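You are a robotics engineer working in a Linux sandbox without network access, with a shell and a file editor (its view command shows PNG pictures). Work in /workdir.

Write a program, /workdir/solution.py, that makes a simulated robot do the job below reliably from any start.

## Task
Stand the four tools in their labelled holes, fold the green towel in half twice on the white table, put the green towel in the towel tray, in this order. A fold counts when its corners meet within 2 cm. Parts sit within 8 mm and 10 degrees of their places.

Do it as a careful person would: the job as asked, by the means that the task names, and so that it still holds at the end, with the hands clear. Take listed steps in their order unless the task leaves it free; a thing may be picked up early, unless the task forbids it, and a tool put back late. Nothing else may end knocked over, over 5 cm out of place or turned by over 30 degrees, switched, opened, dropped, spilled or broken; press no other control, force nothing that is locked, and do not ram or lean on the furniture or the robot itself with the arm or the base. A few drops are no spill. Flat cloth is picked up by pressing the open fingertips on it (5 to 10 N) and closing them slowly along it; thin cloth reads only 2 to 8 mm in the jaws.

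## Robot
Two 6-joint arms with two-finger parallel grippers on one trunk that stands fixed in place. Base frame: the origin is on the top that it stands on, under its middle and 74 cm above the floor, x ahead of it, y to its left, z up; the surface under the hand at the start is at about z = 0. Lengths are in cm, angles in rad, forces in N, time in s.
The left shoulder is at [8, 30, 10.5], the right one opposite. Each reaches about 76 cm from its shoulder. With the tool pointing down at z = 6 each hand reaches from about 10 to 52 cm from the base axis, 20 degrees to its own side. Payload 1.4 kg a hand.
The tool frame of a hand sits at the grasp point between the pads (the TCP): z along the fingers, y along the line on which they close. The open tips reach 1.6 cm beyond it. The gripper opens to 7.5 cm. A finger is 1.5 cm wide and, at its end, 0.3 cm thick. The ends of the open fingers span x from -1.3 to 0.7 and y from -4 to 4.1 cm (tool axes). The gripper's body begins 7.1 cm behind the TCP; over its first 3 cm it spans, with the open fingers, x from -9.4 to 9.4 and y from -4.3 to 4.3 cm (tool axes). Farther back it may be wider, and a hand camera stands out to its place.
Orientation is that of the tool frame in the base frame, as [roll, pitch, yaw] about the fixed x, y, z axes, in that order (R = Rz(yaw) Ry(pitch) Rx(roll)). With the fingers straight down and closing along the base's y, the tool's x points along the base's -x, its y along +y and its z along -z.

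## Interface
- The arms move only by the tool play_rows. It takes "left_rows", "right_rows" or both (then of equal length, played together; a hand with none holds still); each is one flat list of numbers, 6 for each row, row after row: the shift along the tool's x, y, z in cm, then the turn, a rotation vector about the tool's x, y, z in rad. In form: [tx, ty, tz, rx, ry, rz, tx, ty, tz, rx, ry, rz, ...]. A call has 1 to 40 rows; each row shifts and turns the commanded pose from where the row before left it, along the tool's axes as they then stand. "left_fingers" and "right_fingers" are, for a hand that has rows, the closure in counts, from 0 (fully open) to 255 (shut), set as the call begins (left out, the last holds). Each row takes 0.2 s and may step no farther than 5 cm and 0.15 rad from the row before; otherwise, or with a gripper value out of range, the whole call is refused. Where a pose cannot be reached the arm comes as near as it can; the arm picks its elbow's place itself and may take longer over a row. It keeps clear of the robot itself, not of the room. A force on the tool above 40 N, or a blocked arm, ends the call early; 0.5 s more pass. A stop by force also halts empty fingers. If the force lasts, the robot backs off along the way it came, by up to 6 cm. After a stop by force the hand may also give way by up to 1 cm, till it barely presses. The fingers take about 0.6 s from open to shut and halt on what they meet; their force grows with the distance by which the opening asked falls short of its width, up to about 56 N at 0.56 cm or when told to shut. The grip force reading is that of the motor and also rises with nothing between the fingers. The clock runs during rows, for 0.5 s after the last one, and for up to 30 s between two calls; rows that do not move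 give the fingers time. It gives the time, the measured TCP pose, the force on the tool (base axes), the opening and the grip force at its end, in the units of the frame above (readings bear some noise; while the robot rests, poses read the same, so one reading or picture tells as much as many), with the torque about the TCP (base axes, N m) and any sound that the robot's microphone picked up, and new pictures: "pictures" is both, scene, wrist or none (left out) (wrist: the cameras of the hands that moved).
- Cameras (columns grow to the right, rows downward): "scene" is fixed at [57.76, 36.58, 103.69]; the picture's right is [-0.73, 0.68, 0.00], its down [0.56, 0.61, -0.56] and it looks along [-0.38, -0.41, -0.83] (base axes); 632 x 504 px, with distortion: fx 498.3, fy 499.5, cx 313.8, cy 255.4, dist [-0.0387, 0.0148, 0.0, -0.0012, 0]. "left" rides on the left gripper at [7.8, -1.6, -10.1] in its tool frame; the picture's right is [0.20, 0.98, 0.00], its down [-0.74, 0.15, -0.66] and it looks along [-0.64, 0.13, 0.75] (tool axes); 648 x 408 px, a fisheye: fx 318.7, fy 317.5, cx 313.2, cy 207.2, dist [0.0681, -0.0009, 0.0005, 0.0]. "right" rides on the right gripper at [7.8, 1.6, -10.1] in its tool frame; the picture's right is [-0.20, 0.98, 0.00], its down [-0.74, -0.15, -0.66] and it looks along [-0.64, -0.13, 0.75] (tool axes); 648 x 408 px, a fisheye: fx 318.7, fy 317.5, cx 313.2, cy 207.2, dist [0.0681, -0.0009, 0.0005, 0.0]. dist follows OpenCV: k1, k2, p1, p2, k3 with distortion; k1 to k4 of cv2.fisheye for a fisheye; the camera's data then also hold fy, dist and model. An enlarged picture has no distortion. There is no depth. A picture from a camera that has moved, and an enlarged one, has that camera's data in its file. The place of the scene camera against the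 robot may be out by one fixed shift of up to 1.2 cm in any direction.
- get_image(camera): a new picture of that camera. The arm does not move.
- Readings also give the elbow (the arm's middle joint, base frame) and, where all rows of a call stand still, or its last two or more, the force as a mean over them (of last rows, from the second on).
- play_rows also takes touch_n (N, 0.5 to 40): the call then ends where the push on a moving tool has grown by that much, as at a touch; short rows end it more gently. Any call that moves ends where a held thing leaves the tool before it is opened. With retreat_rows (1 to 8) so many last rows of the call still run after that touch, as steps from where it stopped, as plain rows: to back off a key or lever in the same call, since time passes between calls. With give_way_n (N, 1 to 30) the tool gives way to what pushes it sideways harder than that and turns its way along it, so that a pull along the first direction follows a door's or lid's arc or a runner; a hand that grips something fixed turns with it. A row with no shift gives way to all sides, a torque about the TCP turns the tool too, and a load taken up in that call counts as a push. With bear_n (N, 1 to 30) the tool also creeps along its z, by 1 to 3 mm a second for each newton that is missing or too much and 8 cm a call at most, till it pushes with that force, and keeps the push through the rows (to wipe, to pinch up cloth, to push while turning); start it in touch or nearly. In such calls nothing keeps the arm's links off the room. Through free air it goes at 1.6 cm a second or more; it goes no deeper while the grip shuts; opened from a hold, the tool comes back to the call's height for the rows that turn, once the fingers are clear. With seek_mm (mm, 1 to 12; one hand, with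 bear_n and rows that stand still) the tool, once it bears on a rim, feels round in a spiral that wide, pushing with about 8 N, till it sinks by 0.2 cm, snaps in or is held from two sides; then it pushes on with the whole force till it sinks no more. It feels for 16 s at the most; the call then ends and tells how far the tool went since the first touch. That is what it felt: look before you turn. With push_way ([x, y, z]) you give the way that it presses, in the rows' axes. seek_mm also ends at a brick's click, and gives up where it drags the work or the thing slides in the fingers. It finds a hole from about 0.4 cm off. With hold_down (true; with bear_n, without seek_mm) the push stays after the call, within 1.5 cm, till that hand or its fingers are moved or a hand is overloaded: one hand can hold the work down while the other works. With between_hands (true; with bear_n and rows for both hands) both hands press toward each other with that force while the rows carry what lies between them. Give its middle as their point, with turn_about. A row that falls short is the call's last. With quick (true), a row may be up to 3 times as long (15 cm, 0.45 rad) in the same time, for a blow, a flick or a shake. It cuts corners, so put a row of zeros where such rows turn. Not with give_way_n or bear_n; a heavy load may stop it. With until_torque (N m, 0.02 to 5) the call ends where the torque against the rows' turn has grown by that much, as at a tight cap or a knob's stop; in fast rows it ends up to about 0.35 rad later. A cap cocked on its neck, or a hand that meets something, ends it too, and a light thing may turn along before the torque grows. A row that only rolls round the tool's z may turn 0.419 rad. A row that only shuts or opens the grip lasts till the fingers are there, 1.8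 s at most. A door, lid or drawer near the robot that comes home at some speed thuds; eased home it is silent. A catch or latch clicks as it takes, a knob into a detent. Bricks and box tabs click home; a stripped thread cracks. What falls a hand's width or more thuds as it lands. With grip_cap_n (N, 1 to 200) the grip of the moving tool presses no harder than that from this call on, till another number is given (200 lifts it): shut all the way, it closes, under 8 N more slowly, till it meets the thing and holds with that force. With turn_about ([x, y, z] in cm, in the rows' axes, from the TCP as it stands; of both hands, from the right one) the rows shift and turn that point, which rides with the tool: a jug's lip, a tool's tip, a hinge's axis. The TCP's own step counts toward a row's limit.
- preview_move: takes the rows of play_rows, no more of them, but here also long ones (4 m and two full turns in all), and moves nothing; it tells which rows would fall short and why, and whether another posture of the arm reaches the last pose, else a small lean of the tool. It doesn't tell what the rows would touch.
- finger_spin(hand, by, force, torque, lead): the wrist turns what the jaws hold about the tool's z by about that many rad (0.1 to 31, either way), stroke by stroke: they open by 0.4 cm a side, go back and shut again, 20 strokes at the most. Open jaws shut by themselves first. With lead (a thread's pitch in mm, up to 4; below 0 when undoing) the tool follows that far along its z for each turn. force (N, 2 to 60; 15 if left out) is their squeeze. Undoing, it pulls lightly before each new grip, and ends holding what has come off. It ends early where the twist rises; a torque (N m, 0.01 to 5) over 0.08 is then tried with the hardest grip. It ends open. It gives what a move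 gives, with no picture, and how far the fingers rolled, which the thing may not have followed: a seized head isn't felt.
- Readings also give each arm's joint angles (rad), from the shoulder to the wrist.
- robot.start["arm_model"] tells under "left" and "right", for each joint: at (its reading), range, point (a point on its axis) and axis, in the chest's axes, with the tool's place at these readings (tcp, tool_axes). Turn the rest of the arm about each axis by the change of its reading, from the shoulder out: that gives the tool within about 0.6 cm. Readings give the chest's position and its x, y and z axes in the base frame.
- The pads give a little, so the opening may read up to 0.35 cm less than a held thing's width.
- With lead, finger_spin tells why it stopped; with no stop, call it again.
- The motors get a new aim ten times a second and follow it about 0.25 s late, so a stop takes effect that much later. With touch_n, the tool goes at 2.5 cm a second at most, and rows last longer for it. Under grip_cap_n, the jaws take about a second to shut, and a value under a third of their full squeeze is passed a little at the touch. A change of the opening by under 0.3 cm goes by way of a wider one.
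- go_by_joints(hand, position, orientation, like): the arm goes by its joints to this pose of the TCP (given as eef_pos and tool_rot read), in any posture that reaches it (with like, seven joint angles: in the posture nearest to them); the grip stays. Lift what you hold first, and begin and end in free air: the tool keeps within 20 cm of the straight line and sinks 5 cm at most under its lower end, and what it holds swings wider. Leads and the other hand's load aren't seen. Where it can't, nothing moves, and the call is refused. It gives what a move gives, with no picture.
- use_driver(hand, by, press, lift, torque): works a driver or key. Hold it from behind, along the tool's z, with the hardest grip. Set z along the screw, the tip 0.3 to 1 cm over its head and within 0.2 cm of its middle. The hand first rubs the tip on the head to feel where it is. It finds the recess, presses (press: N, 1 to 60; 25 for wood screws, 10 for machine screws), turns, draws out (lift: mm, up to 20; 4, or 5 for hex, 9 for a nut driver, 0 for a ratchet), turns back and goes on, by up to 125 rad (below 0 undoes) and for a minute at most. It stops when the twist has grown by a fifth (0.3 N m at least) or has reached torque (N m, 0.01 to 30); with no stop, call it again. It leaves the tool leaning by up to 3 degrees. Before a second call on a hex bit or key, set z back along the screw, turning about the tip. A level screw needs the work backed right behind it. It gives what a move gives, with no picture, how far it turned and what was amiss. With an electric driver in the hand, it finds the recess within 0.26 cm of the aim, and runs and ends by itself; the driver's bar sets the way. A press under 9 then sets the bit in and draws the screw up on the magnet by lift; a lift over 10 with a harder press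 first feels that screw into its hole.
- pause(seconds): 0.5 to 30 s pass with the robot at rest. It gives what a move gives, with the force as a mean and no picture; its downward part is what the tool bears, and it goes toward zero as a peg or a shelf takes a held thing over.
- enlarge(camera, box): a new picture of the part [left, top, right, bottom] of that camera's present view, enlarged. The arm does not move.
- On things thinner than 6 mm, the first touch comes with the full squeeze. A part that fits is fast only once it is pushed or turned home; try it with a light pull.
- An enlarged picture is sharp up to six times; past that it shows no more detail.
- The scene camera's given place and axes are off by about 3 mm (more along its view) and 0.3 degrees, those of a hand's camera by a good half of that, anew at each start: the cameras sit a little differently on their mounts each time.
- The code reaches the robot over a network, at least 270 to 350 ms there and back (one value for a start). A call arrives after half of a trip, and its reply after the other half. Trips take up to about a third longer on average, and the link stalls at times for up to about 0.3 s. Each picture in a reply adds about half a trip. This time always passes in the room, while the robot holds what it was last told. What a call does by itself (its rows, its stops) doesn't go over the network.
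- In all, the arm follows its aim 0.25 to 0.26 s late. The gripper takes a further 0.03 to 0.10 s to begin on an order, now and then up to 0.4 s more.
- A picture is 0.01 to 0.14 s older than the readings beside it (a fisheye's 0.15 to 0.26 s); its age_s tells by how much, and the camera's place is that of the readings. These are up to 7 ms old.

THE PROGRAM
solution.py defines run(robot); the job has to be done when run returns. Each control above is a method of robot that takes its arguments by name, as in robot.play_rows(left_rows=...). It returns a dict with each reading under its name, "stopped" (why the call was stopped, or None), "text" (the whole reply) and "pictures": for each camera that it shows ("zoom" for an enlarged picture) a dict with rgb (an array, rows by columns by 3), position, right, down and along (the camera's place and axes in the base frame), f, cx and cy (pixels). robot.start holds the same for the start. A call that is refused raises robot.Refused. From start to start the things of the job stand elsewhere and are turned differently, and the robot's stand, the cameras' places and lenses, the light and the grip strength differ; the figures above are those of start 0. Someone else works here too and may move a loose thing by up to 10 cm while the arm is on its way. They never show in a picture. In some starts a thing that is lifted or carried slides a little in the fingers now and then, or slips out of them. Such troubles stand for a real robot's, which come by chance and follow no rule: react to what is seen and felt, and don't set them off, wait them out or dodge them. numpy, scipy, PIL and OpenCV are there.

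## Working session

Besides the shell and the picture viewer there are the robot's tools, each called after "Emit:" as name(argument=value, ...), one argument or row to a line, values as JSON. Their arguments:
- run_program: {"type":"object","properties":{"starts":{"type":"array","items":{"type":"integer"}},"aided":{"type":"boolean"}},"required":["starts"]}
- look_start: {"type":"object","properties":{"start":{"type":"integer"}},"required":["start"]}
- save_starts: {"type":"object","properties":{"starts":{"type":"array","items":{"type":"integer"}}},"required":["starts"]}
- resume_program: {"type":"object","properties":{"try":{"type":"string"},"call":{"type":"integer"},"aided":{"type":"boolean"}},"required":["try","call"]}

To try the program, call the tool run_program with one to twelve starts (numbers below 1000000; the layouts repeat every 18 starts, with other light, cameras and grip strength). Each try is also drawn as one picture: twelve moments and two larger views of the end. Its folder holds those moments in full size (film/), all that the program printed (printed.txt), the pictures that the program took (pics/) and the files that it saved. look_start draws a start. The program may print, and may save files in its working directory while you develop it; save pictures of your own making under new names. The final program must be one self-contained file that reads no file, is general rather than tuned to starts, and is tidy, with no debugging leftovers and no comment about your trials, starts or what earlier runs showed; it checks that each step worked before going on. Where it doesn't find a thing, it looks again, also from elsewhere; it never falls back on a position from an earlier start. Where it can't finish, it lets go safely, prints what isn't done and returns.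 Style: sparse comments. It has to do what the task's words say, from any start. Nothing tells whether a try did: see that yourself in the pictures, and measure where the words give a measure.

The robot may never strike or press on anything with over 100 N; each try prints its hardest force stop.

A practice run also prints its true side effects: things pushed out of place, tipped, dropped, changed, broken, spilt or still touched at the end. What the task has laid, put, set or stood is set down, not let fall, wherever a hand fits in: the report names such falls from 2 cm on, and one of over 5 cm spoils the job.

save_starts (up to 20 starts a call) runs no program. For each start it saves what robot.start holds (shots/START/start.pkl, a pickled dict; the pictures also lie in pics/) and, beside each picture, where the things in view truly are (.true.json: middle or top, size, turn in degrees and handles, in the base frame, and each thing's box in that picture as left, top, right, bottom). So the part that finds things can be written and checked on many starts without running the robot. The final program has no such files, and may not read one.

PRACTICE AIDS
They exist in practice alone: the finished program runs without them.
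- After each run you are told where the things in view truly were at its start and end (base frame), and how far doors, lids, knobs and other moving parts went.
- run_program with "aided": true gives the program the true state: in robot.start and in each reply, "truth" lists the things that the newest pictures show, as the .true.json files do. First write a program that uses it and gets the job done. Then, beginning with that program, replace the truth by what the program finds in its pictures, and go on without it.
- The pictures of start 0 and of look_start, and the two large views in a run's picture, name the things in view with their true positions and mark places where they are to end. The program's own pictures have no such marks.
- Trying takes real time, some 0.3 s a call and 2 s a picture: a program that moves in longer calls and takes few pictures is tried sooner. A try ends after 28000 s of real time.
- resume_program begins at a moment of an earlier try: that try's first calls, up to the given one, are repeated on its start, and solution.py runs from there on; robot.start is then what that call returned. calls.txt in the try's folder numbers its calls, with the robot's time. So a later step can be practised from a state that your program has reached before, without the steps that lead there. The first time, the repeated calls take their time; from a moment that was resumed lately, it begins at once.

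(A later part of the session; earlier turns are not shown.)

```bash
cd /workdir && cat src/70_hands.py
```

```text
TIP, AHEAD = vec(0.2, 0, 1.6), heading(0)
PINCH_PRESS_N, EMPTY = 8, 0.07


def tip_of(arm):
    return arm.pose.to_world(TIP)


def hand_at(point, yaw, tilt=0.0):
    rot = pointing(yaw, tilt)
    return Pose(point - rot @ TIP, rot)


def drawn_back(pose, height):
    """The hand moved along its fingers until its tips are at this height."""
    return pose.moved(pose.rot[:, 2] * (height - pose.to_world(TIP)[2]) / pose.rot[2, 2])


def reaching(arm, point, yaw, lean=0.0):
    """The hand with its fingertips at the point, tipped outward as far as it has to be; None if out of reach."""
    outward = bearing(point - arm.base)
    pose = hand_at(point, outward + np.clip(wrap(yaw - outward), -1.9, 1.9)).turned(turn(lean * heading(yaw)), point)
    return arm.eased(pose, 0.06, TIP, heading(yaw)) or arm.eased(pose, 0.06, TIP)


class Pinch:
    """A place to pinch the cloth, aimed by a corner near it. The ridge that it raises runs along the hand's yaw."""

    def __init__(self, point, yaw, jaws, corner):
        self.point, self.yaw, self.jaws, self.corner = point, wrap(yaw), jaws, corner


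class Hands:
    """Pinches, moves and releases cloth."""

    def __init__(self, rig):
        self.rig, self.fixtures, self.obstacles, self.holding = rig, [], [], set()
        self.levels, self.yaws, self.leans = (dict.fromkeys(rig.arms, 0.0) for _ in range(3))
        self.misses = 0

    def other(self, arm):
        return self.rig.left if arm is self.rig.right else self.rig.right

    def around(self, arm):
        centres, radii = all_balls(self.other(arm), self.other(arm).pose)
        return self.obstacles + [lambda points: (cdist(points, centres) - radii).min(1) - 1.0]

    def stance(self, arm, pinch, offset=0.0, spare=0.14):
        """The most upright hand that has both fingertips on the table at the pinch; None if there is none."""
        space = Space(arm, self.obstacles, pinch.jaws)
        for tilt in sorted(np.linspace(-0.45, 0.45, 31), key=abs):
            pose = hand_at(pinch.point + offset, pinch.yaw, tilt)
            if min(arm.margin(pose), arm.margin(pose.raised(1.5)), space.room(pose.moved(0.6 * UP - offset))) > spare:
                return pose
        return None

    def feasible(self, arm, point, yaws, jaws, corner):
        """The pinch with the first of the yaws that the arm can take; None if there is none."""
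        options = (Pinch(point, yaw, jaws, corner) for yaw in yaws)
        return next((option for option in options if self.stance(arm, option)), None)

    def offset(self, arm, shape, corner, expected=None):
        """How far the arm's readings are off near a corner of the towel, judged by the hand's own camera."""
        offset = shape.offset_in(self.rig.hand_view(arm), corner, self.levels[arm] + 0.1)
        if offset is None and expected is None:
            raise Failed("the towel is no longer as it was")
        return expected if offset is None else offset

    def come_down(self, shape, pinches):
        for arm, pinch in pinches.items():
            self.yaws[arm], self.leans[arm] = pinch.yaw, 0.0
            space = Space(arm, self.around(arm), max(pinch.jaws, arm.opening))
            self.rig.travel(space, reaching(arm, pinch.point + 5 * UP, pinch.yaw), jaws=pinch.jaws, rest=1)
        return {arm: self.offset(arm, shape, pinch.corner) for arm, pinch in pinches.items()}

    def pinch(self, shape, pinches, within=0.8):
        """Takes the cloth and tells where the fingers came down on it."""
        offsets = self.come_down(shape, pinches)
        for attempt in range(3):
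            eased = self.press(pinches, offsets)
            self.level_fingers(pinches)
            self.levels.update({arm: np.clip(tip_of(arm)[2] - 0.1, -1.2, 1.2) for arm in pinches})
            errors = {arm: at(tip_of(arm) - self.offset(arm, shape, pinch.corner, offsets[arm]) - pinch.point, 0)
                      for arm, pinch in pinches.items()}
            note("down", [(arm.name, errors[arm][:2], self.levels[arm], self.leans[arm]) for arm in pinches])
            if attempt == 2 or all(norm(np.cross(errors[arm], heading(pinch.yaw))) < within for arm, pinch in pinches.items()):
                break
            self.ease_off(eased)
            offsets = {arm: offsets[arm] - errors[arm] for arm in pinches}
        self.stay(pinches, rest=3, bear_n=PINCH_PRESS_N, jaws=0, grip_cap_n=7)
        self.stay(pinches, jaws=0, grip_cap_n=200)
        self.holding |= set(pinches)
        self.ease_off(eased)
        note("gripped", [arm.opening for arm in pinches], Cs())
        self.misses = (self.misses + 1) % 4
        self.check_hold()
        self.misses = 0
        return {arm: pinch.point + errors[arm] for arm, pinch in pinches.items()}

    def slide(self, arm, shape, pinch, goal, yaw):
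        """Draws the towel over the table under the open fingertips."""
        eased = self.press({arm: pinch}, self.come_down(shape, {arm: pinch}))
        self.yaws[arm] = yaw
        self.rig.go(arm, arm.pose.turned(turn(UP * (yaw - pinch.yaw)), tip_of(arm)).moved(goal - pinch.point), step=0.7, bear_n=5)
        self.ease_off(eased)
        self.carry({arm: [tip_of(arm) + 5 * UP]})

    def swing(self, arm, stations, step=2.0, **options):
        """Moves the fingertips through the stations, each a point and the hand's lean there."""
        poses = [reaching(arm, point + self.levels[arm] * UP, self.yaws[arm], lean) for point, lean in stations]
        if not all(poses) or min(map(Space(arm, self.fixtures, arm.opening).room, poses)) < 0:
            raise Failed(f"no clear way for the {arm.name} hand")
        self.rig.go(arm, *poses, step=step, **options)
        self.check_hold()

    def set_down(self, arm, point, way, lean):
        """Puts a held edge down with the fingers pointing back at the cloth, and draws them out from under it."""
        self.swing(arm, [(point + 2 * UP, lean), (point + 1.3 * UP, lean)], 0.7)
        self.swing(arm, [(point + 1.3 * UP, lean)])
        dev_look(self, [arm], "low")  #DEV
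        self.holding = set()
        self.swing(arm, [(point + 2.0 * UP, lean)], jaws=2.4, rest=2)
        self.swing(arm, [(point + 2.5 * way + 3.0 * UP, lean), (point + 4 * way + 7 * UP, lean / 2)], 0.8)

    def sight_tip(self, arm, tip):
        """Finds the lowest point of the towel that hangs near tip, by looking from two places at its height."""
        for _ in range(3):
            way, places, rays = heading(bearing(tip - arm.base)), [], []
            for side in (7, -2):
                space = Space(arm, self.around(arm) + [rod(at(tip, 10), at(tip, 50), 6.0)])
                point = tip - 14 * way + side * np.cross(UP, way) + 2 * UP
                self.rig.travel(space, hand_at(point, bearing(way), 1.2), jaws=FULL_OPENING, rest=2)
                view = self.rig.hand_view(arm)
                places.append(view.pos)
                rays.append(lowest_ray(view))
            reach = np.linalg.lstsq(np.c_[-rays[0], rays[1]][:2], (places[0] - places[1])[:2], rcond=None)[0][1]
            before, tip = tip, places[1] + np.clip(reach, 14, 40) * rays[1]
            note("sighted", tip, reach, Cs())
            if abs(tip[2] - before[2]) < 5:
                return tip
        raise Failed("the towel's lowest corner is not to be made out")

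    def catch(self, arm, tip):
        """Grips the lowest point of the hanging towel, from below so that no cloth gets into the jaws' slides."""
        way = heading(bearing(tip - arm.base))
        self.rig.go(arm, hand_at(tip - 6 * way + 2 * UP, bearing(way), 1.2), step=2.0, rest=2)
        view = self.rig.hand_view(arm)
        tip = tip + np.clip(view.pos + lowest_ray(view) * norm((tip - view.pos)[:2]) - tip, -2, 2)
        note("near", tip, Cs())
        aims = (hand_at(tip + 1.8 * way + 1.2 * UP, bearing(way), tilt) for tilt in np.linspace(1.85, 1.3, 12))
        aim = next((aim for aim in aims if min(Space(arm, self.obstacles).room(aim.moved(-back * way)) for back in (0, 8)) > 1), None)
        if aim is None:
            return False
        self.rig.go(arm, aim.moved(-7.5 * way), aim, step=1.0)
        self.rig.settle({arm: aim}, 0.2)
        dev_look(self, [arm], "around")  #DEV
        self.stay([arm], jaws=0, grip_cap_n=8, rest=8)
        dev_look(self, [arm], "caught %.2f" % arm.opening)  #DEV
        if arm.opening < 0.7:
            self.stay([arm], jaws=0, grip_cap_n=200)
        if EMPTY <= arm.opening < 0.7:
            self.holding.add(arm)
        else:
            self.stay([arm], jaws=FULL_OPENING, grip_cap_n=200)
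        self.yaws[arm] = bearing(way)
        self.rig.go(arm, aim.moved(-8 * way + 3 * UP * (arm in self.holding)), step=2.0)
        return arm in self.holding

    def press(self, pinches, offsets):
        """Presses the fingertips down. Gives for each hand the step that takes the strain off its joints again."""
        aims = {arm: self.stance(arm, pinch, offsets[arm], 0.05) for arm, pinch in pinches.items()}
        if not all(aims.values()):
            raise Failed("the towel is out of reach")
        aims = {arm: aim.turned(turn(self.leans[arm] * heading(pinches[arm].yaw)), aim.to_world(TIP)) for arm, aim in aims.items()}
        aims = {arm: drawn_back(aim.raised(self.levels[arm]), self.levels[arm] + 1.4) for arm, aim in aims.items()}
        braces = {arm: arm.braced(aim, PINCH_PRESS_N) for arm, aim in aims.items()}
        self.rig.move({arm: [aim] for arm, aim in aims.items()}, step=1.2)
        self.rig.settle(aims, 0.15)
        self.rig.move({arm: [aim] * 4 + [aim.toward(drawn_back(braces[arm], aim.to_world(TIP)[2]), part)
                                         for part in np.linspace(0, 1, 8)] for arm, aim in aims.items()},
                      rest=2, bear_n=PINCH_PRESS_N)
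        return {arm: Pose(aim.pos - braces[arm].pos + UP, aim.rot @ braces[arm].rot.T) for arm, aim in aims.items()}

    def ease_off(self, steps):
        self.rig.move({arm: [Pose(arm.pose.pos + step.pos, step.rot @ arm.pose.rot)] for arm, step in steps.items()}, step=1.2)

    def spread(self, pinches, offsets):
        """Lets go by undoing the pinch, since cloth that is merely dropped keeps the ridge."""
        eased = self.press(pinches, offsets)
        dev_look(self, pinches, "pressed")  #DEV
        self.holding = set()
        self.stay(pinches, rest=3, bear_n=PINCH_PRESS_N, jaws={arm: pinch.jaws - 0.2 for arm, pinch in pinches.items()})
        dev_look(self, pinches, "spread")  #DEV
        self.ease_off(eased)
        self.carry({arm: [tip_of(arm) + 5 * UP] for arm in pinches}, rest=1)
        dev_look(self, pinches, "lifted")  #DEV

    def level_fingers(self, arms):
        """Leans each pressing hand until its torque shows that both fingertips bear."""
        leans = dict.fromkeys(arms, 0.0)
        for _ in range(9):
            goals = {}
            for arm in arms:
                ridge = heading(self.yaws[arm])
                torque = arm.torque - np.cross(tip_of(arm) - arm.pose.pos, arm.force) / 100
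                share = 200 * (torque @ ridge) / (arm.opening * max(arm.force[2], 4))
                if abs(share) > 0.5 and not 0 < abs(leans[arm]) < 0.012:
                    leans[arm] = np.sign(share) * (abs(leans[arm]) / (2 if share * leans[arm] < 0 else 1) or 0.035)
                    goals[arm] = arm.pose.turned(turn(leans[arm] * ridge), tip_of(arm))
                    self.leans[arm] += leans[arm]
            if not goals:
                return
            self.rig.move({arm: [goals.get(arm, arm.pose)] for arm in arms}, rest=2, bear_n=PINCH_PRESS_N)

    def check_hold(self):
        for arm in self.holding:
            if arm.opening < EMPTY:
                raise Failed(f"the {arm.name} hand does not hold the towel")

    def stay(self, arms, **options):
        return self.rig.move({arm: [arm.pose] for arm in arms}, **options)

    def carry(self, tracks, yaws=None, step=2.0, **options):
        """Moves the fingertips through the points in step with each other, turning the hands on the way."""
        tracks = {arm: np.array([tip_of(arm), *points]) for arm, points in tracks.items()}
        run = np.r_[0, np.cumsum(np.max([np.linalg.norm(np.diff(t, axis=0), axis=1) for t in tracks.values()], 0))]
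        marks = np.linspace(0, run[-1], int(run[-1] / step) + 2)
        paths = {}
        for arm, track in tracks.items():
            points = np.transpose([np.interp(marks, run, axis) for axis in track.T])
            angles = np.linspace(self.yaws[arm], (yaws or self.yaws)[arm], len(marks))
            paths[arm] = [reaching(arm, point, yaw) for point, yaw in zip(points[1:], angles[1:])]
            if not all(paths[arm]) or min(map(Space(arm, self.fixtures, arm.opening).room, paths[arm])) < 0:
                raise Failed(f"no clear way for the {arm.name} hand")
        self.yaws.update(yaws or {})
        reply = self.rig.move(paths, step=1.5 * step, **options)
        self.check_hold()
        if reply["stopped"] and "touch_n" not in options:
            raise Failed(reply["stopped"].split(";")[0])

    def lay(self, ends, yaws, way, drop, drag=4.0):
        """Lets the cloth hang, drop cm long, and draws it down onto the table along way, with the hands bound for ends."""
        low = min(end[2] for end in ends.values())
        profile = [(drop + drag, drop + 2), (drop - 5, drop - 4)] + ([(3, 3.5), (0, 2.2), (0, low)] if low < 3 else [(low, low)])
        tracks = {arm: [at(end + (profile[-1][0] - back) * way, self.levels[arm] + height) for back, height in profile]
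                  for arm, end in ends.items()}
        self.hang({arm: track[0] for arm, track in tracks.items()}, yaws)
        self.carry({arm: track[1:3] for arm, track in tracks.items()}, rest=1)
        if low < 3:
            self.carry({arm: track[3:] for arm, track in tracks.items()}, step=0.6)

    def draw_in(self, ends, yaws):
        """Lets the towel hang before the table and draws it in over the edge, which unrolls its lower hem."""
        beyond = (TABLE_HIGH[0] + 5 - min(end[0] for end in ends.values())) * AHEAD
        self.hang({arm: at(end + beyond, TOWEL_SHORT - 3) for arm, end in ends.items()}, yaws)
        self.carry({arm: [at(end + beyond, 16), at(end + beyond - 7 * AHEAD, 13), end] for arm, end in ends.items()}, rest=1)

    def hang(self, points, yaws):
        self.carry({arm: [at(tip_of(arm), max(tip_of(arm)[2], point[2] / 3)), point] for arm, point in points.items()},
                   yaws, rest=3)
        note("hanging", [arm.opening for arm in points], Cs())
        if VERBOSE: self.rig.zoom(box_corners(np.mean(list(points.values()), 0) * [1, 1, 0.5], [10, 12 * len(points), 15]))  #DEV

    def release(self, jaws=4.5):
        arms, self.holding = [arm for arm in self.rig.arms if arm in self.holding], set()
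        if arms:
            self.stay(arms, jaws=jaws, rest=2)
            self.carry({arm: [tip_of(arm) + 6 * UP] for arm in arms})

    def let_go(self):
        """Lowers whatever is still held onto the table, opens and lifts the hands."""
        held = [arm for arm in self.rig.arms if arm in self.holding and arm.opening >= EMPTY and tip_of(arm)[2] > 3]
        self.holding = set()
        with suppress(Failed):
            spots = {arm: at(np.clip(tip_of(arm), [26, -30, 0], [32, -8, 0]), 2) for arm in held}
            if held:
                self.carry({arm: [at(spot, tip_of(arm)[2]), spot] for arm, spot in spots.items()})
        with suppress(Failed):
            self.holding = {arm for arm in self.rig.arms if arm.opening < 1.5 or tip_of(arm)[2] < 3}
            self.release()
```

```bash
cd /workdir && cat src/60_cloth.py src/90_run.py dev/e26.py build.py
```

```text
TOWEL_SHORT, TOWEL_LONG = 28.0, 38.5
TOWEL_DIAGONAL, TOWEL_AREA = np.hypot(TOWEL_SHORT, TOWEL_LONG), TOWEL_SHORT * TOWEL_LONG
TABLE = Map(TABLE_LOW, TABLE_HIGH + [3, 0], 0.2)


def green_in(view):
    return (grown(colour_mask(view, "green"), 3) & colour_mask(view, "green", 0.8)).astype(np.float32)


class Corner:
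    def __init__(self, pos, inward, angle):
        self.pos, self.inward, self.angle = pos, inward, angle

    def inset(self, distance):
        return self.pos + distance * self.inward


class Edge:
    """The straight line between two corners of the outline, from the left one to the right one."""

    def __init__(self, shape, ends):
        self.right, self.left = sorted(ends, key=lambda corner: corner.pos[1])
        self.middle, self.length = (self.left.pos + self.right.pos) / 2, norm(self.right.pos - self.left.pos)
        self.along = unit(self.right.pos - self.left.pos)
        self.inward = np.cross(UP, self.along) * np.sign(np.cross(UP, self.along) @ (self.left.inward + self.right.inward))
        self.line = np.linspace(self.left.pos, self.right.pos, 40)
        self.free = shape.depth(self.line) < 1.6
        self.square = [corner for corner, side in ((self.left, 1), (self.right, -1)) if abs(corner.angle - 1.6) < 0.35
                       and corner.inward @ unit(side * self.along + self.inward) > np.cos(0.25)]
        self.clean = len(self.square) == 2 and abs(self.length - TOWEL_LONG) < 1.6


class Shape:
    """The towel's outline on the table."""

    def __init__(self, view, mask):
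        self.view, self.mask = view, mask
        inside, outside = (np.maximum(ndimage.distance_transform_edt(part) - 0.5, 0) for part in (mask, ~mask))
        self.depths = ndimage.gaussian_filter((inside - outside) * TABLE.cell, 0.8)
        self.area = mask.sum() * TABLE.cell ** 2
        self.middle = at(TABLE.xy[mask].mean(0), 0)
        rim = ndimage.gaussian_filter1d(TABLE.low + outline(mask)[:, ::-1] * TABLE.cell, 1.0, axis=0, mode="wrap")
        run = np.r_[0, np.cumsum(np.linalg.norm(np.diff(rim, axis=0), axis=1))]
        steps = np.arange(0, run[-1], 0.2)
        self.rim = np.c_[np.interp(steps, run, rim[:, 0]), np.interp(steps, run, rim[:, 1]), 0 * steps]

    def corners(self, widest=2.4):
        """The outline's outward bends, each with the angle between its sides."""
        before, after = (unit(np.roll(self.rim, steps, 0) - self.rim) for steps in (18, -18))
        angles = np.arccos(np.clip((before * after).sum(1), -1, 1))
        sharpest = np.flatnonzero((angles == ndimage.minimum_filter1d(angles, 25, mode="wrap")) & (angles < widest))
        found = [Corner(self.rim[i], unit(before[i] + after[i]), angles[i]) for i in sharpest]
        return [corner for corner in found if self.depth(corner.inset(0.7)) > 0]

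    def depth(self, points):
        """How far inside the outline the points are."""
        cells = TABLE.cells(points)
        return ndimage.map_coordinates(self.depths, cells.reshape(-1, 2).T, order=1, mode="nearest").reshape(cells.shape[:-1])

    def edges(self, length, slack):
        found = [Edge(self, ends) for ends in combinations(self.corners(), 2)]
        return [edge for edge in found if abs(edge.length - length) < slack and self.depth(edge.line).min() > -2.5]

    def rim_from(self, starts, way):
        """Where the outline is crossed on the way out from these points."""
        tracks = starts[:, None] + np.arange(0, 45, 0.05)[:, None] * way
        return tracks[np.arange(len(starts)), np.argmin(self.depth(tracks) > 0, 1)]

    def side(self, starts, way):
        """A point of the straight side that is met on the way out from these points, and its outward direction."""
        dx, dy, x, y = cv2.fitLine(self.rim_from(starts, way)[:, :2].astype(np.float32), cv2.DIST_L1, 0, 0.01, 0.01).ravel()
        return vec(x, y, 0), vec(dy, -dx, 0) * np.sign(vec(dy, -dx, 0) @ way)

    def end(self, inside, way, across):
        """The frame at the corner of a strip that lies toward way and across; x runs along the end, y into the strip."""
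        point, way = self.side(inside + np.linspace(-3, 3, 15)[:, None] * across, way)
        beside, across = self.side(point - np.linspace(1.5, 8, 15)[:, None] * way, across)
        point, way = self.side(beside - np.linspace(1.5, 12, 15)[:, None] * across, way)
        corner = np.linalg.lstsq([way, across], [point @ way, beside @ across], rcond=None)[0]
        return Pose(corner, np.c_[unit(across @ way * way - across), -way, UP])

    def seam(self, edge):
        """How plainly a dark line follows the edge where it crosses the cloth."""
        band = np.linspace(edge.left.pos, edge.right.pos, 300)[:, None] + np.linspace(-2, 2, 61)[:, None] * edge.inward
        shade = np.log(sample(self.view.rgb[..., 1].astype(np.float32), self.view.project(band)) + 8)
        groove = ndimage.gaussian_filter(shade, (4, 4)) - ndimage.gaussian_filter(shade, (4, 1))
        inside = self.depth(band) > 1.0
        return float((groove * inside).max(1)[inside[:, 30]].mean()) if inside[:, 30].any() else 0.0

    def offset_in(self, view, point, level, slack=4.0):
        """How far off the outline around the point appears in a hand's picture, or None if it looks different."""
        near = Map(point - 5 - slack, point + 5 + slack, 0.1)
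        margin = int(slack / near.cell)
        known = near.picture(view, level, (~view.blind).astype(np.float32))
        seen = (2 * near.picture(view, level, green_in(view)) - 1) * known
        expected = 2 * sample(self.mask.astype(np.float32), TABLE.cells(near.xy)[..., ::-1]) - 1
        weight = np.exp(-((near.xy - point[:2]) ** 2).sum(-1) / 18).astype(np.float32)
        inner = np.s_[margin:-margin, margin:-margin]
        match = cv2.matchTemplate(seen, (expected * weight)[inner], cv2.TM_CCORR)
        match /= cv2.matchTemplate(known, weight[inner], cv2.TM_CCORR) + 1
        shifts = (np.moveaxis(np.indices(match.shape), 0, -1) - margin) * near.cell
        best = np.unravel_index(np.argmax(match - 0.003 * (shifts ** 2).sum(-1)), match.shape)
        note("match", shifts[best], match[best])
        return at(shifts[best], 0) if match[best] > 0.68 and abs(shifts[best]).max() < slack - 0.15 else None


class Oblong:
    """The rectangle around an outline, with its axes nearest to those of the base."""

    def __init__(self, shape):
        middle, _, degrees = cv2.minAreaRect(shape.rim[:, :2].astype(np.float32))
        self.shape, self.pose = shape, Pose(at(middle, 0), turn(UP * wrap(np.radians(degrees), np.pi / 2)))
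        self.ahead, self.leftward, _ = self.pose.rot.T
        self.size = np.ptp(self.pose.to_local(shape.rim), axis=0)
        self.fill = shape.area / self.size[:2].prod()


def lowest_ray(view):
    """The ray to the lowest point of the hanging towel, scaled to reach out one cm on the level."""
    found = blobs(green_in(view) > 0.5, 400)
    if not found:
        raise Failed("the lifted towel is not to be seen")
    rays = view.rays(pixels_of(np.any([blob for blob in found if blob.sum() > 0.1 * found[0].sum()], 0)))
    ray = rays[rays[:, 2] < rays[:, 2].min() + 0.006].mean(0)
    return ray / norm(ray[:2])


def find_towel(view):
    found = blobs(closed(TABLE.picture(view, 0.2, green_in(view)) > 0.5, 1), 40 / TABLE.cell ** 2)
    return Shape(view, ndimage.binary_fill_holes(found[0])) if found else None



def get_ready(rig):
    rig.move({arm: [arm.eased(arm.pose.raised(height)) for height in (3, 6)] for arm in rig.arms})
    for arm in rig.arms:
        rig.stand_aside(arm, [arm.base + [x, y, 0] for x in (-3, 3) for y in (-9, -6, 6, 9)])
    rig.calibrate_scene()


def run(robot):
    rig = Rig(robot)
    tools, towel = ToolJob(rig), TowelJob(rig)
    try:
        get_ready(rig)
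        tools.run()
        note("TOOLS DONE", tools.undone(), [truth_of(tool) for tool in TOOLS])
        if not tools.undone():
            towel.run(tools.obstacles())
    except (Failed, robot.Refused) as problem:
        print("Giving up:", problem)
    for remark in tools.undone() + towel.undone():
        print("Not done:", remark)
MAX_HUNTS = 2; MAX_REAL = 900; VERBOSE = True
VARIANTS = {1: dict(jaws2=6.0), 6: dict(jaws2=6.0), 12: dict(jaws2=6.0), 17: dict(jaws2=6.0)}
import glob,sys,re
# build.py final | build.py dev [experiment file]
src=''.join(open(f).read() for f in sorted(glob.glob('/workdir/src/*.py')))
if sys.argv[1]=='final':
    src=''.join(l for l in src.splitlines(True) if not re.match(r'\s*note\(',l) and not l.rstrip().endswith('#DEV'))
    src=src.rstrip()+'\n'
else:
    src+=open('/workdir/dev/log.py').read()
    if len(sys.argv)>2: src+='\n'+open(sys.argv[2]).read()
    src+='''
_run = run
def run(robot):
    global ROBOT
    ROBOT = Logged(robot); t = _tm.time()
    import contextlib
    with open('notes.txt', 'w', buffering=1) as f, contextlib.redirect_stdout(f):
        try: pick_variant(); _run(ROBOT)
        except Stop: print('STOPPED')
        finally: print('END', *spread4(), 'real time %.0f cpu %.0f' % (_tm.time() - t, _tm.process_time()))
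    print(spread4()[-1])
'''
compile(src,'solution.py','exec')
open('/workdir/solution.py','w').write(src)
```

```bash
cd /workdir && cat src/00_head.py src/20_arm.py src/24_room.py src/30_rig.py
```

```text
from contextlib import suppress
from itertools import combinations, product, takewhile

import numpy as np
import cv2
from scipy import ndimage
from scipy.optimize import least_squares
from scipy.spatial.distance import cdist
from scipy.spatial.transform import Rotation

UP = np.array([0.0, 0.0, 1.0])


class Failed(Exception):
    pass


def vec(*values):
    return np.array(values, float)


def norm(v):
    return float(np.linalg.norm(v))


def unit(v):
    v = np.asarray(v, float)
    return v / np.maximum(np.linalg.norm(v, axis=-1, keepdims=True), 1e-9)


def at(xy, z):
    return vec(xy[0], xy[1], z)


def heading(angle):
    return vec(np.cos(angle), np.sin(angle), 0)


def bearing(v):
    return float(np.arctan2(v[1], v[0]))


def wrap(angle, period=2 * np.pi):
    return (angle + period / 2) % period - period / 2


def turn(rotvec):
    return cv2.Rodrigues(np.asarray(rotvec, float))[0]


def rotvec(matrix):
    return Rotation.from_matrix(matrix).as_rotvec()


class Pose:
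    def __init__(self, pos, rot):
        self.pos, self.rot = np.array(pos, float), np.array(rot, float)

    def moved(self, shift):
        return Pose(self.pos + shift, self.rot)

    def raised(self, height):
        return self.moved(UP * height)

    def turned(self, rotation, about):
        return Pose(about + rotation @ (self.pos - about), rotation @ self.rot)

    def to_world(self, points):
        return np.asarray(points, float) @ self.rot.T + self.pos

    def to_local(self, points):
        return (np.asarray(points, float) - self.pos) @ self.rot

    def toward(self, other, part):
        swing = turn(part * rotvec(self.rot.T @ other.rot))
        return Pose(self.pos + part * (other.pos - self.pos), self.rot @ swing)

    def angle_to(self, other):
        return float(np.arccos(np.clip((np.sum(self.rot * other.rot) - 1) / 2, -1, 1)))


def pointing(yaw, tilt=0.0):
    """Fingers down and tipped forward by tilt, the hand camera looking along yaw."""
    return turn(UP * yaw) @ turn([0, -tilt, 0]) @ np.diag([-1.0, 1.0, -1.0])


class Kinematics:
    """Joints: base yaw, shoulder, elbow and wrist pitch, wrist yaw, roll."""

    UPPER_ARM, FOREARM, FOREARM_BEND, WRIST = 26.4, np.hypot(24.5, 6.0), np.arctan2(6.0, 24.5), 7.4
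    SHOULDER, STRAIGHTEST_ELBOW, STIFFNESS = vec(2.0, 10.5), -0.8, 8000.0
    WRIST_TO_TCP = vec(4.4, 0.0, 16.63)
    LEVEL_TOOL = np.array([[0.0, 0, 1], [0, 1, 0], [-1, 0, 0]])
    USED = [0, 1, 3, 4, 5, 6]
    ZERO = vec(0, 0, np.pi / 2, 0, np.pi / 2, 0)

    def __init__(self, model):
        self.base = at(model["point"][0], 0.0)
        side = np.sign(model["axis"][0][2])
        self.sign = vec(side, 1, 1, 1, side, side)
        self.low, self.high = np.sort([self.from_reading(end) for end in np.transpose(model["range"])], 0)
        self.low[2] = max(self.low[2], self.STRAIGHTEST_ELBOW)

    def from_reading(self, angles):
        return (np.asarray(angles, float)[self.USED] - self.ZERO) * self.sign

    def chain(self, q):
        """Shoulder, elbow, wrist pitch joint and wrist centre."""
        slopes = [np.pi / 2 - q[1], self.FOREARM_BEND - q[1] - q[2], -q[1] - q[2] - q[3]]
        links = vec(self.UPPER_ARM, self.FOREARM, self.WRIST)[:, None] * np.c_[np.cos(slopes), np.sin(slopes)]
        plane = np.cumsum(np.vstack([self.SHOULDER, links]), 0)
        return self.base + plane[:, :1] * heading(q[0]) + plane[:, 1:] * UP

    def forward(self, q):
        rot = turn(UP * q[0]) @ turn([0, sum(q[1:4]), 0]) @ turn(-UP * q[4]) @ turn([q[5], 0, 0]) @ self.LEVEL_TOOL
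        return Pose(self.chain(q)[-1] + rot @ self.WRIST_TO_TCP, rot)

    def inverse(self, pose):
        wrist = pose.pos - pose.rot @ self.WRIST_TO_TCP - self.base
        yaw = bearing(wrist)
        m = turn(-UP * yaw) @ pose.rot @ self.LEVEL_TOOL.T
        pitch = np.arctan2(-m[2, 0], m[0, 0])
        reach = vec(norm(wrist[:2]), wrist[2]) - self.SHOULDER - self.WRIST * vec(np.cos(pitch), -np.sin(pitch))
        a, b, c = self.UPPER_ARM, self.FOREARM, norm(reach)
        if not 3 < c < a + b:
            return None
        shoulder = np.pi / 2 - bearing(reach) - np.arccos((a * a + c * c - b * b) / (2 * a * c))
        elbow = np.pi / 2 + self.FOREARM_BEND - np.arccos((a * a + b * b - c * c) / (2 * a * b))
        return vec(yaw, shoulder, elbow, pitch - shoulder - elbow, -np.arcsin(np.clip(m[1, 0], -1, 1)),
                   np.arctan2(-m[1, 2], m[1, 1]))

    def margin(self, pose):
        """Radians left to the nearest joint limit; below zero the pose is out of reach."""
        q = self.inverse(pose)
        return -1.0 if q is None else float(min((q - self.low).min(), (self.high - q).min()))

    def eased(self, pose, spare=0.05, pivot=(0, 0, 0), level=(0, 0, 0)):
        """The pose, tipped outward just enough to be within reach and little along the direction to be kept level."""
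        outward = heading(bearing(pose.to_world(-self.WRIST_TO_TCP) - self.base))
        axis = unit(np.cross(outward - 0.6 * (outward @ level) * np.asarray(level), UP))
        for angle in np.arange(0, 1.9, 0.035):
            tipped = pose.turned(turn(axis * angle), pose.to_world(pivot))
            if self.margin(tipped) >= spare:
                return tipped
        return None

    def braced(self, pose, force):
        """What to command so that the soft shoulder and elbow hold the pose while it presses down with this force."""
        q = self.inverse(pose)
        levers = (pose.pos - self.chain(q)[:2]) @ heading(q[0])
        return self.forward(q + np.r_[0, force * levers / self.STIFFNESS, 0, 0, 0])

    def sweep(self, start, goal):
        """Poses along the straight way of the joints, both ends included."""
        count = int(max(norm(goal.pos - start.pos) / 2.0, start.angle_to(goal) / 0.1)) + 2
        return [self.forward(q) for q in np.linspace(self.inverse(start), self.inverse(goal), count)]


FULL_OPENING = 7.5
TABLE_LOW, TABLE_HIGH = vec(-19, -63.5), vec(50, 35.5)
# Finger plate outline in the tool frame: x, z and thickness.
FINGER = np.array([[0.6, 1.6, 0.3], [-0.9, 1.6, 0.3], [-2.4, 0, 0.6], [-4.2, -2, 1.2], [-6.6, -4, 1.9],
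                   [-9.5, -5.3, 2.4], [-9.5, -6.8, 2.4], [0.7, -6.8, 2.4], [0.7, -5.3, 2.4], [0.6, -0.5, 0.7]])
PALM = box_corners([-4.4, 0, -7.3], [5.1, 4.3, 1.1])


def finger_points(opening, side, plate=FINGER):
    x, z, thickness = plate.T
    return np.vstack([np.c_[x, side * (opening / 2 + outer * thickness), z] for outer in (0, 1)])


def hand_balls(arm, opening):
    """Centres and radii of balls that outline the hand, in the tool frame."""
    rim = np.vstack([np.linspace(a, b, 4)[1:] for a, b in zip(FINGER, np.roll(FINGER, 1, 0))])
    plate = np.vstack([rim, [[-1, -1, 0.9], [-1.5, -3, 1.6], [-3.5, -3.5, 1.8], [-2, -5, 2.3], [-5, -5, 2.3]]])
    palm = np.array([[x, y, -7.3] for x in np.linspace(-8.4, -0.4, 5) for y in np.linspace(-3.2, 3.2, 4)])
    camera = vec(8.6, 1.7 * arm.sign[0], -10.7)
    parts = [(finger_points(opening, 1, plate), 0), (finger_points(opening, -1, plate), 0), (palm, 1.1),
             (np.linspace([-4.4, 0, -10], [-4.4, 0, -17], 3), 3.5), (np.linspace([-1, 0, -11.8], camera, 6), 0.6),
             (camera[None], 1.9)]
    return np.vstack([p for p, _ in parts]), np.concatenate([np.full(len(p), r) for p, r in parts])


def link_balls(arm, joints):
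    shoulder, elbow, pitch, wrist = arm.chain(joints)
    motor = wrist + 5.8 * turn(UP * joints[0]) @ turn([0, sum(joints[1:4]), 0]) @ UP
    centres = np.vstack([np.linspace(shoulder, elbow, 6), np.linspace(elbow, pitch, 6)[1:], wrist, motor])
    return centres, vec(4.5, 4, 4, 4, 4, 5.5, 5.5, 5, 4, 4, 4.3, 3.8, 4.5)


def all_balls(arm, pose):
    hand, links = hand_balls(arm, arm.opening), link_balls(arm, arm.inverse(pose))
    return np.vstack([pose.to_world(hand[0]), links[0]]), np.r_[hand[1], links[1]]


def from_segment(points, a, b):
    along = np.clip((points - a) @ (b - a) / max((b - a) @ (b - a), 1e-9), 0, 1)
    return np.linalg.norm(points - a - along[..., None] * (b - a), axis=-1)


def rod(a, b, radius):
    return lambda points: from_segment(points, np.asarray(a, float), np.asarray(b, float)) - radius


def block(pose, corners):
    middle, half = corners.mean(0), np.ptp(corners, axis=0) / 2

    def distance(points):
        out = abs(pose.to_local(points) - middle) - half
        return np.linalg.norm(np.maximum(out, 0), axis=-1) + np.minimum(out.max(-1), 0)
    return distance


def walls(points):
    return (points[..., :2] - TABLE_LOW).min(-1) + 0.5


def on_table(points, margin=0.0):
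    return np.all((points[..., :2] > TABLE_LOW + margin) & (points[..., :2] < TABLE_HIGH - margin), -1)


class Space:
    """The room that an arm, with what it holds, has among the obstacles."""

    def __init__(self, arm, obstacles=(), opening=FULL_OPENING, load=None):
        self.arm = arm
        self.obstacles = [walls, rod([0, 0, 0], [0, 0, 90], 3.0), rod([0, 0, 0], [0, 0, 5], 5.0), *obstacles]
        self.centres, self.radii = hand_balls(arm, opening)
        self.bulky = self.centres[:, 2] < -3
        if load is not None:
            self.centres, self.radii = np.vstack([self.centres, load[0]]), np.r_[self.radii, load[1]]
            self.bulky = np.r_[self.bulky, np.zeros(len(load[1]), bool)]

    def room(self, pose):
        arm = self.arm
        if arm.margin(pose) < 0:
            return -9.0
        hand, joints = pose.to_world(self.centres), arm.inverse(pose)
        links, radii = link_balls(arm, joints)
        points = np.vstack([hand, links])
        outside = np.min([obstacle(points) for obstacle in self.obstacles], 0) - np.r_[self.radii, radii]
        own = np.minimum(rod(arm.base, arm.base + 10 * UP, 5.0)(hand), rod(*arm.chain(joints)[:2], 5.3)(hand))
        return float(min(outside.min(), 2 * (own - self.radii).min(), (hand[:, 2] - self.radii)[self.bulky].min()))

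    def route(self, goal, wanted=2.0):
        """Up, across by the joints and down again, no higher or wider than needed."""
        arm, best = self.arm, (-9.0, None)
        if goal is None or arm.margin(goal) < 0:
            raise Failed(f"out of the {arm.name} hand's reach")
        start = arm.forward(np.clip(arm.joints, arm.low + 0.002, arm.high - 0.002))
        ends = [(end, max(self.room(end), 0.3)) for end in (start, goal)]

        def spare(pose):
            needs = [room + 0.15 * norm((pose.pos - end.pos)[:2]) for end, room in ends]
            return self.room(pose) - min(wanted, *needs)

        def column(end):
            poses = [end] + [arm.eased(end.raised(height)) for height in range(3, 22, 3)]
            return list(takewhile(lambda pose: pose is end or pose is not None and spare(pose) > -0.3, poses))

        rise, fall = column(start), column(goal)
        for up, down, out in sorted(product(range(len(rise)), range(len(fall)), (0, 2, 4, -2)), key=norm):
            middle = (arm.inverse(rise[up]) + arm.inverse(fall[down])) / 2
            via = arm.forward(middle + 0.1 * out * vec(0, 1, -1, 0, 0, 0))
            if spare(via) < best[0]:
                continue
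            across = arm.sweep(rise[up], via)[1:] + arm.sweep(via, fall[down])[1:-1]
            least = min(map(spare, across))
            if least > best[0] + 0.1:
                best = least, rise[1:up + 1] + across + fall[down::-1]
            if least > -0.1:
                break
        note("route", up, down, out, best[0]) if best[0] < -0.1 else 0
        if best[1] is None or min(map(self.room, best[1][1:-1]), default=1) < min(0.1, self.room(start)):
            raise Failed(f"no clear way for the {arm.name} hand")
        return best[1]


class Arm(Kinematics):
    def __init__(self, name, start):
        super().__init__(start["arm_model"][name])
        self.name = name
        self.read(start)

    def read(self, reply):
        if self.name + "_eef_pos" not in reply:
            return
        rot = Rotation.from_euler("xyz", reply[self.name + "_tool_rot"]).as_matrix()
        self.pose = Pose(reply[self.name + "_eef_pos"], rot)
        self.joints = self.from_reading(reply[self.name + "_joint angles"])
        self.force = np.array(reply.get(self.name + "_mean force", reply[self.name + "_ft_force"]), float)
        self.torque = np.array(reply[self.name + "_torque"], float)
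        self.opening = reply[self.name + "_gripper_width"]


class Rig:
    """The robot, with moves given as poses in the base frame."""

    def __init__(self, robot):
        self.robot = robot
        self.left, self.right = Arm("left", robot.start), Arm("right", robot.start)
        self.arms = (self.left, self.right)
        self.scene = View(robot.start["pictures"]["scene"])

    def call(self, control, **arguments):
        reply = getattr(self.robot, control)(**arguments)
        for arm in self.arms:
            arm.read(reply)
        return reply

    def move(self, paths, step=3.0, swing=0.13, jaws=None, rest=0, **options):
        """Plays one list of poses for each moving arm, at most step cm and swing rad a row."""
        poses = {arm: [arm.pose] for arm in paths}
        for goals in zip(*paths.values()):
            legs = [(poses[arm], poses[arm][-1], goal) for arm, goal in zip(paths, goals)]
            count = int(max(max(norm(b.pos - a.pos) / step, a.angle_to(b) / swing) for _, a, b in legs)) + 1
            for track, a, b in legs:
                track.extend(a.toward(b, (i + 1) / count) for i in range(count))
        rows = {arm: [[*a.to_local(b.pos), *rotvec(a.rot.T @ b.rot)] for a, b in zip(track, track[1:])]
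                + [[0.0] * 6] * rest for arm, track in poses.items()}
        for first in range(0, len(next(iter(rows.values()))), 40):
            for arm in paths:
                options[arm.name + "_rows"] = np.round(rows[arm][first:first + 40], 5).ravel().tolist()
                if jaws is not None:
                    opening = jaws[arm] if isinstance(jaws, dict) else jaws
                    options[arm.name + "_fingers"] = int(round(255 * (1 - opening / FULL_OPENING)))
            reply = self.call("play_rows", **options)
            if reply["stopped"]:
                break
        return reply

    def go(self, arm, *poses, **options):
        return self.move({arm: poses}, **options)

    def settle(self, goals, within=0.08):
        """Takes up the lag of the soft joints."""
        for _ in range(3):
            if max(norm(arm.pose.pos - goal.pos) for arm, goal in goals.items()) > within:
                self.move({arm: [goal] for arm, goal in goals.items()})

    def travel(self, space, goal, **options):
        for _ in range(2):
            reply = self.go(space.arm, *space.route(goal), **options)
            if reply["stopped"]:
                raise Failed(reply["stopped"].split(";")[0])
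            if norm(space.arm.pose.pos - goal.pos) < 1.5:
                return
        raise Failed(f"the {space.arm.name} hand did not arrive")

    def hides(self, arm, pose, points):
        """The share of the points that the arm would hide from the scene camera."""
        centres, radii = all_balls(arm, pose)
        return np.mean([(from_segment(centres, point, self.scene.pos) - radii).min() < 1.5 for point in points])

    def stand_aside(self, arm, points, obstacles=(), always=False):
        """Folds the arm up over its base if that shows the scene camera more of the points."""
        space = Space(arm, obstacles, arm.opening)
        folded = [Pose(arm.base + 15 * heading(yaw) + 18 * UP, pointing(yaw, 0.33)) for yaw in np.linspace(-2, 2, 21)]
        poses = [arm.pose] * (not always) + [pose for pose in folded if space.room(pose) > 2
                                             and not (always and abs(pose.pos[1]) < abs(arm.base[1]) - 1)]
        goal = min(poses, key=lambda pose: self.hides(arm, pose, points) + 0.0003 * norm(pose.pos - arm.pose.pos),
                   default=arm.pose)
        if norm(goal.pos - arm.pose.pos) > 1.5:
            self.travel(space, goal, step=4.0)

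    def hand_view(self, arm):
        view = View(self.call("get_image", camera=arm.name)["pictures"][arm.name])
        view.blind = grown(hand_outline(view, arm), 5)
        return view

    def scene_view(self):
        return self.from_scene(self.call("get_image", camera="scene")["pictures"]["scene"])

    def zoom(self, points):
        """An enlarged scene picture that holds these points."""
        pixels = np.clip(self.scene.project(points), 0, self.scene.size - 1)
        box = [*np.floor(pixels.min(0)), *np.ceil(pixels.max(0))]
        return self.from_scene(self.call("enlarge", camera="scene", box=[int(v) for v in box])["pictures"]["zoom"])

    def from_scene(self, picture):
        view = View(picture)
        view.pos, view.rot = self.scene.pos, self.scene.rot
        hidden = np.zeros(view.blind.shape, np.uint8)
        for arm in self.arms:
            hidden |= grown(hand_outline(view, arm), view.scale(arm.pose.pos))
            for centre, radius in zip(*all_balls(arm, arm.pose)):
                pixel = np.clip(view.project(centre), -9000, 9000).astype(int)
                cv2.circle(hidden, pixel.tolist(), int((radius + 1) * view.scale(centre)), 1, -1)
        view.blind = hidden > 0
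        return view

    def calibrate_scene(self):
        """Corrects the scene camera's place by the arms' drilled base plates."""
        view = self.scene_view()
        sightings = [(arm.base, plate_pixel(view, arm.base)) for arm in self.arms]
        pos, rot = view.pos, view.rot

        def errors(x):
            view.pos, view.rot = pos + 0.7 * x[:3], turn(0.004 * x[3:]) @ rot
            return np.concatenate([x] + [(view.project(base) - seen) / 0.4 for base, seen in sightings
                                         if seen is not None])
        errors(least_squares(errors, np.zeros(6)).x)
        note("scene shift", view.pos - pos, [s is not None for _, s in sightings])
        self.scene = view


def hand_outline(view, arm):
    parts = [finger_points(arm.opening, 1), finger_points(arm.opening, -1), PALM]
    return np.any([view.covered_by(arm.pose.to_world(part)) for part in parts], 0)


def plate_pixel(view, base):
    def band(image):
        image = image.astype(np.float32)
        return cv2.GaussianBlur(image, (0, 0), 1.5) - cv2.GaussianBlur(image, (0, 0), 4)

    area, slack = Map(base - [8, 14.5, 0], base + [8, 14.5, 0], 0.1), 30
    x, y = np.moveaxis(abs(area.xy - base[:2]), -1, 0)
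    light = (x > 3.5) | (y > 10) | (np.hypot(x - 2, abs(y - 7) - 2) < 0.3)
    pattern = (band(light) * (y > 4.3))[slack:-slack, slack:-slack]
    inside = shrunk(area.picture(view, image=np.ones(view.rgb.shape[:2], np.uint8)), 8)
    seen = np.clip(band(np.log(area.picture(view).mean(2) + 10)), -0.2, 0.2) * inside
    _, score, _, (column, row) = cv2.minMaxLoc(cv2.matchTemplate(seen, pattern, cv2.TM_CCORR) / (pattern ** 2).sum())
    return view.project(base + vec(row - slack, column - slack, 0) * area.cell) if score > 0.15 else None
```

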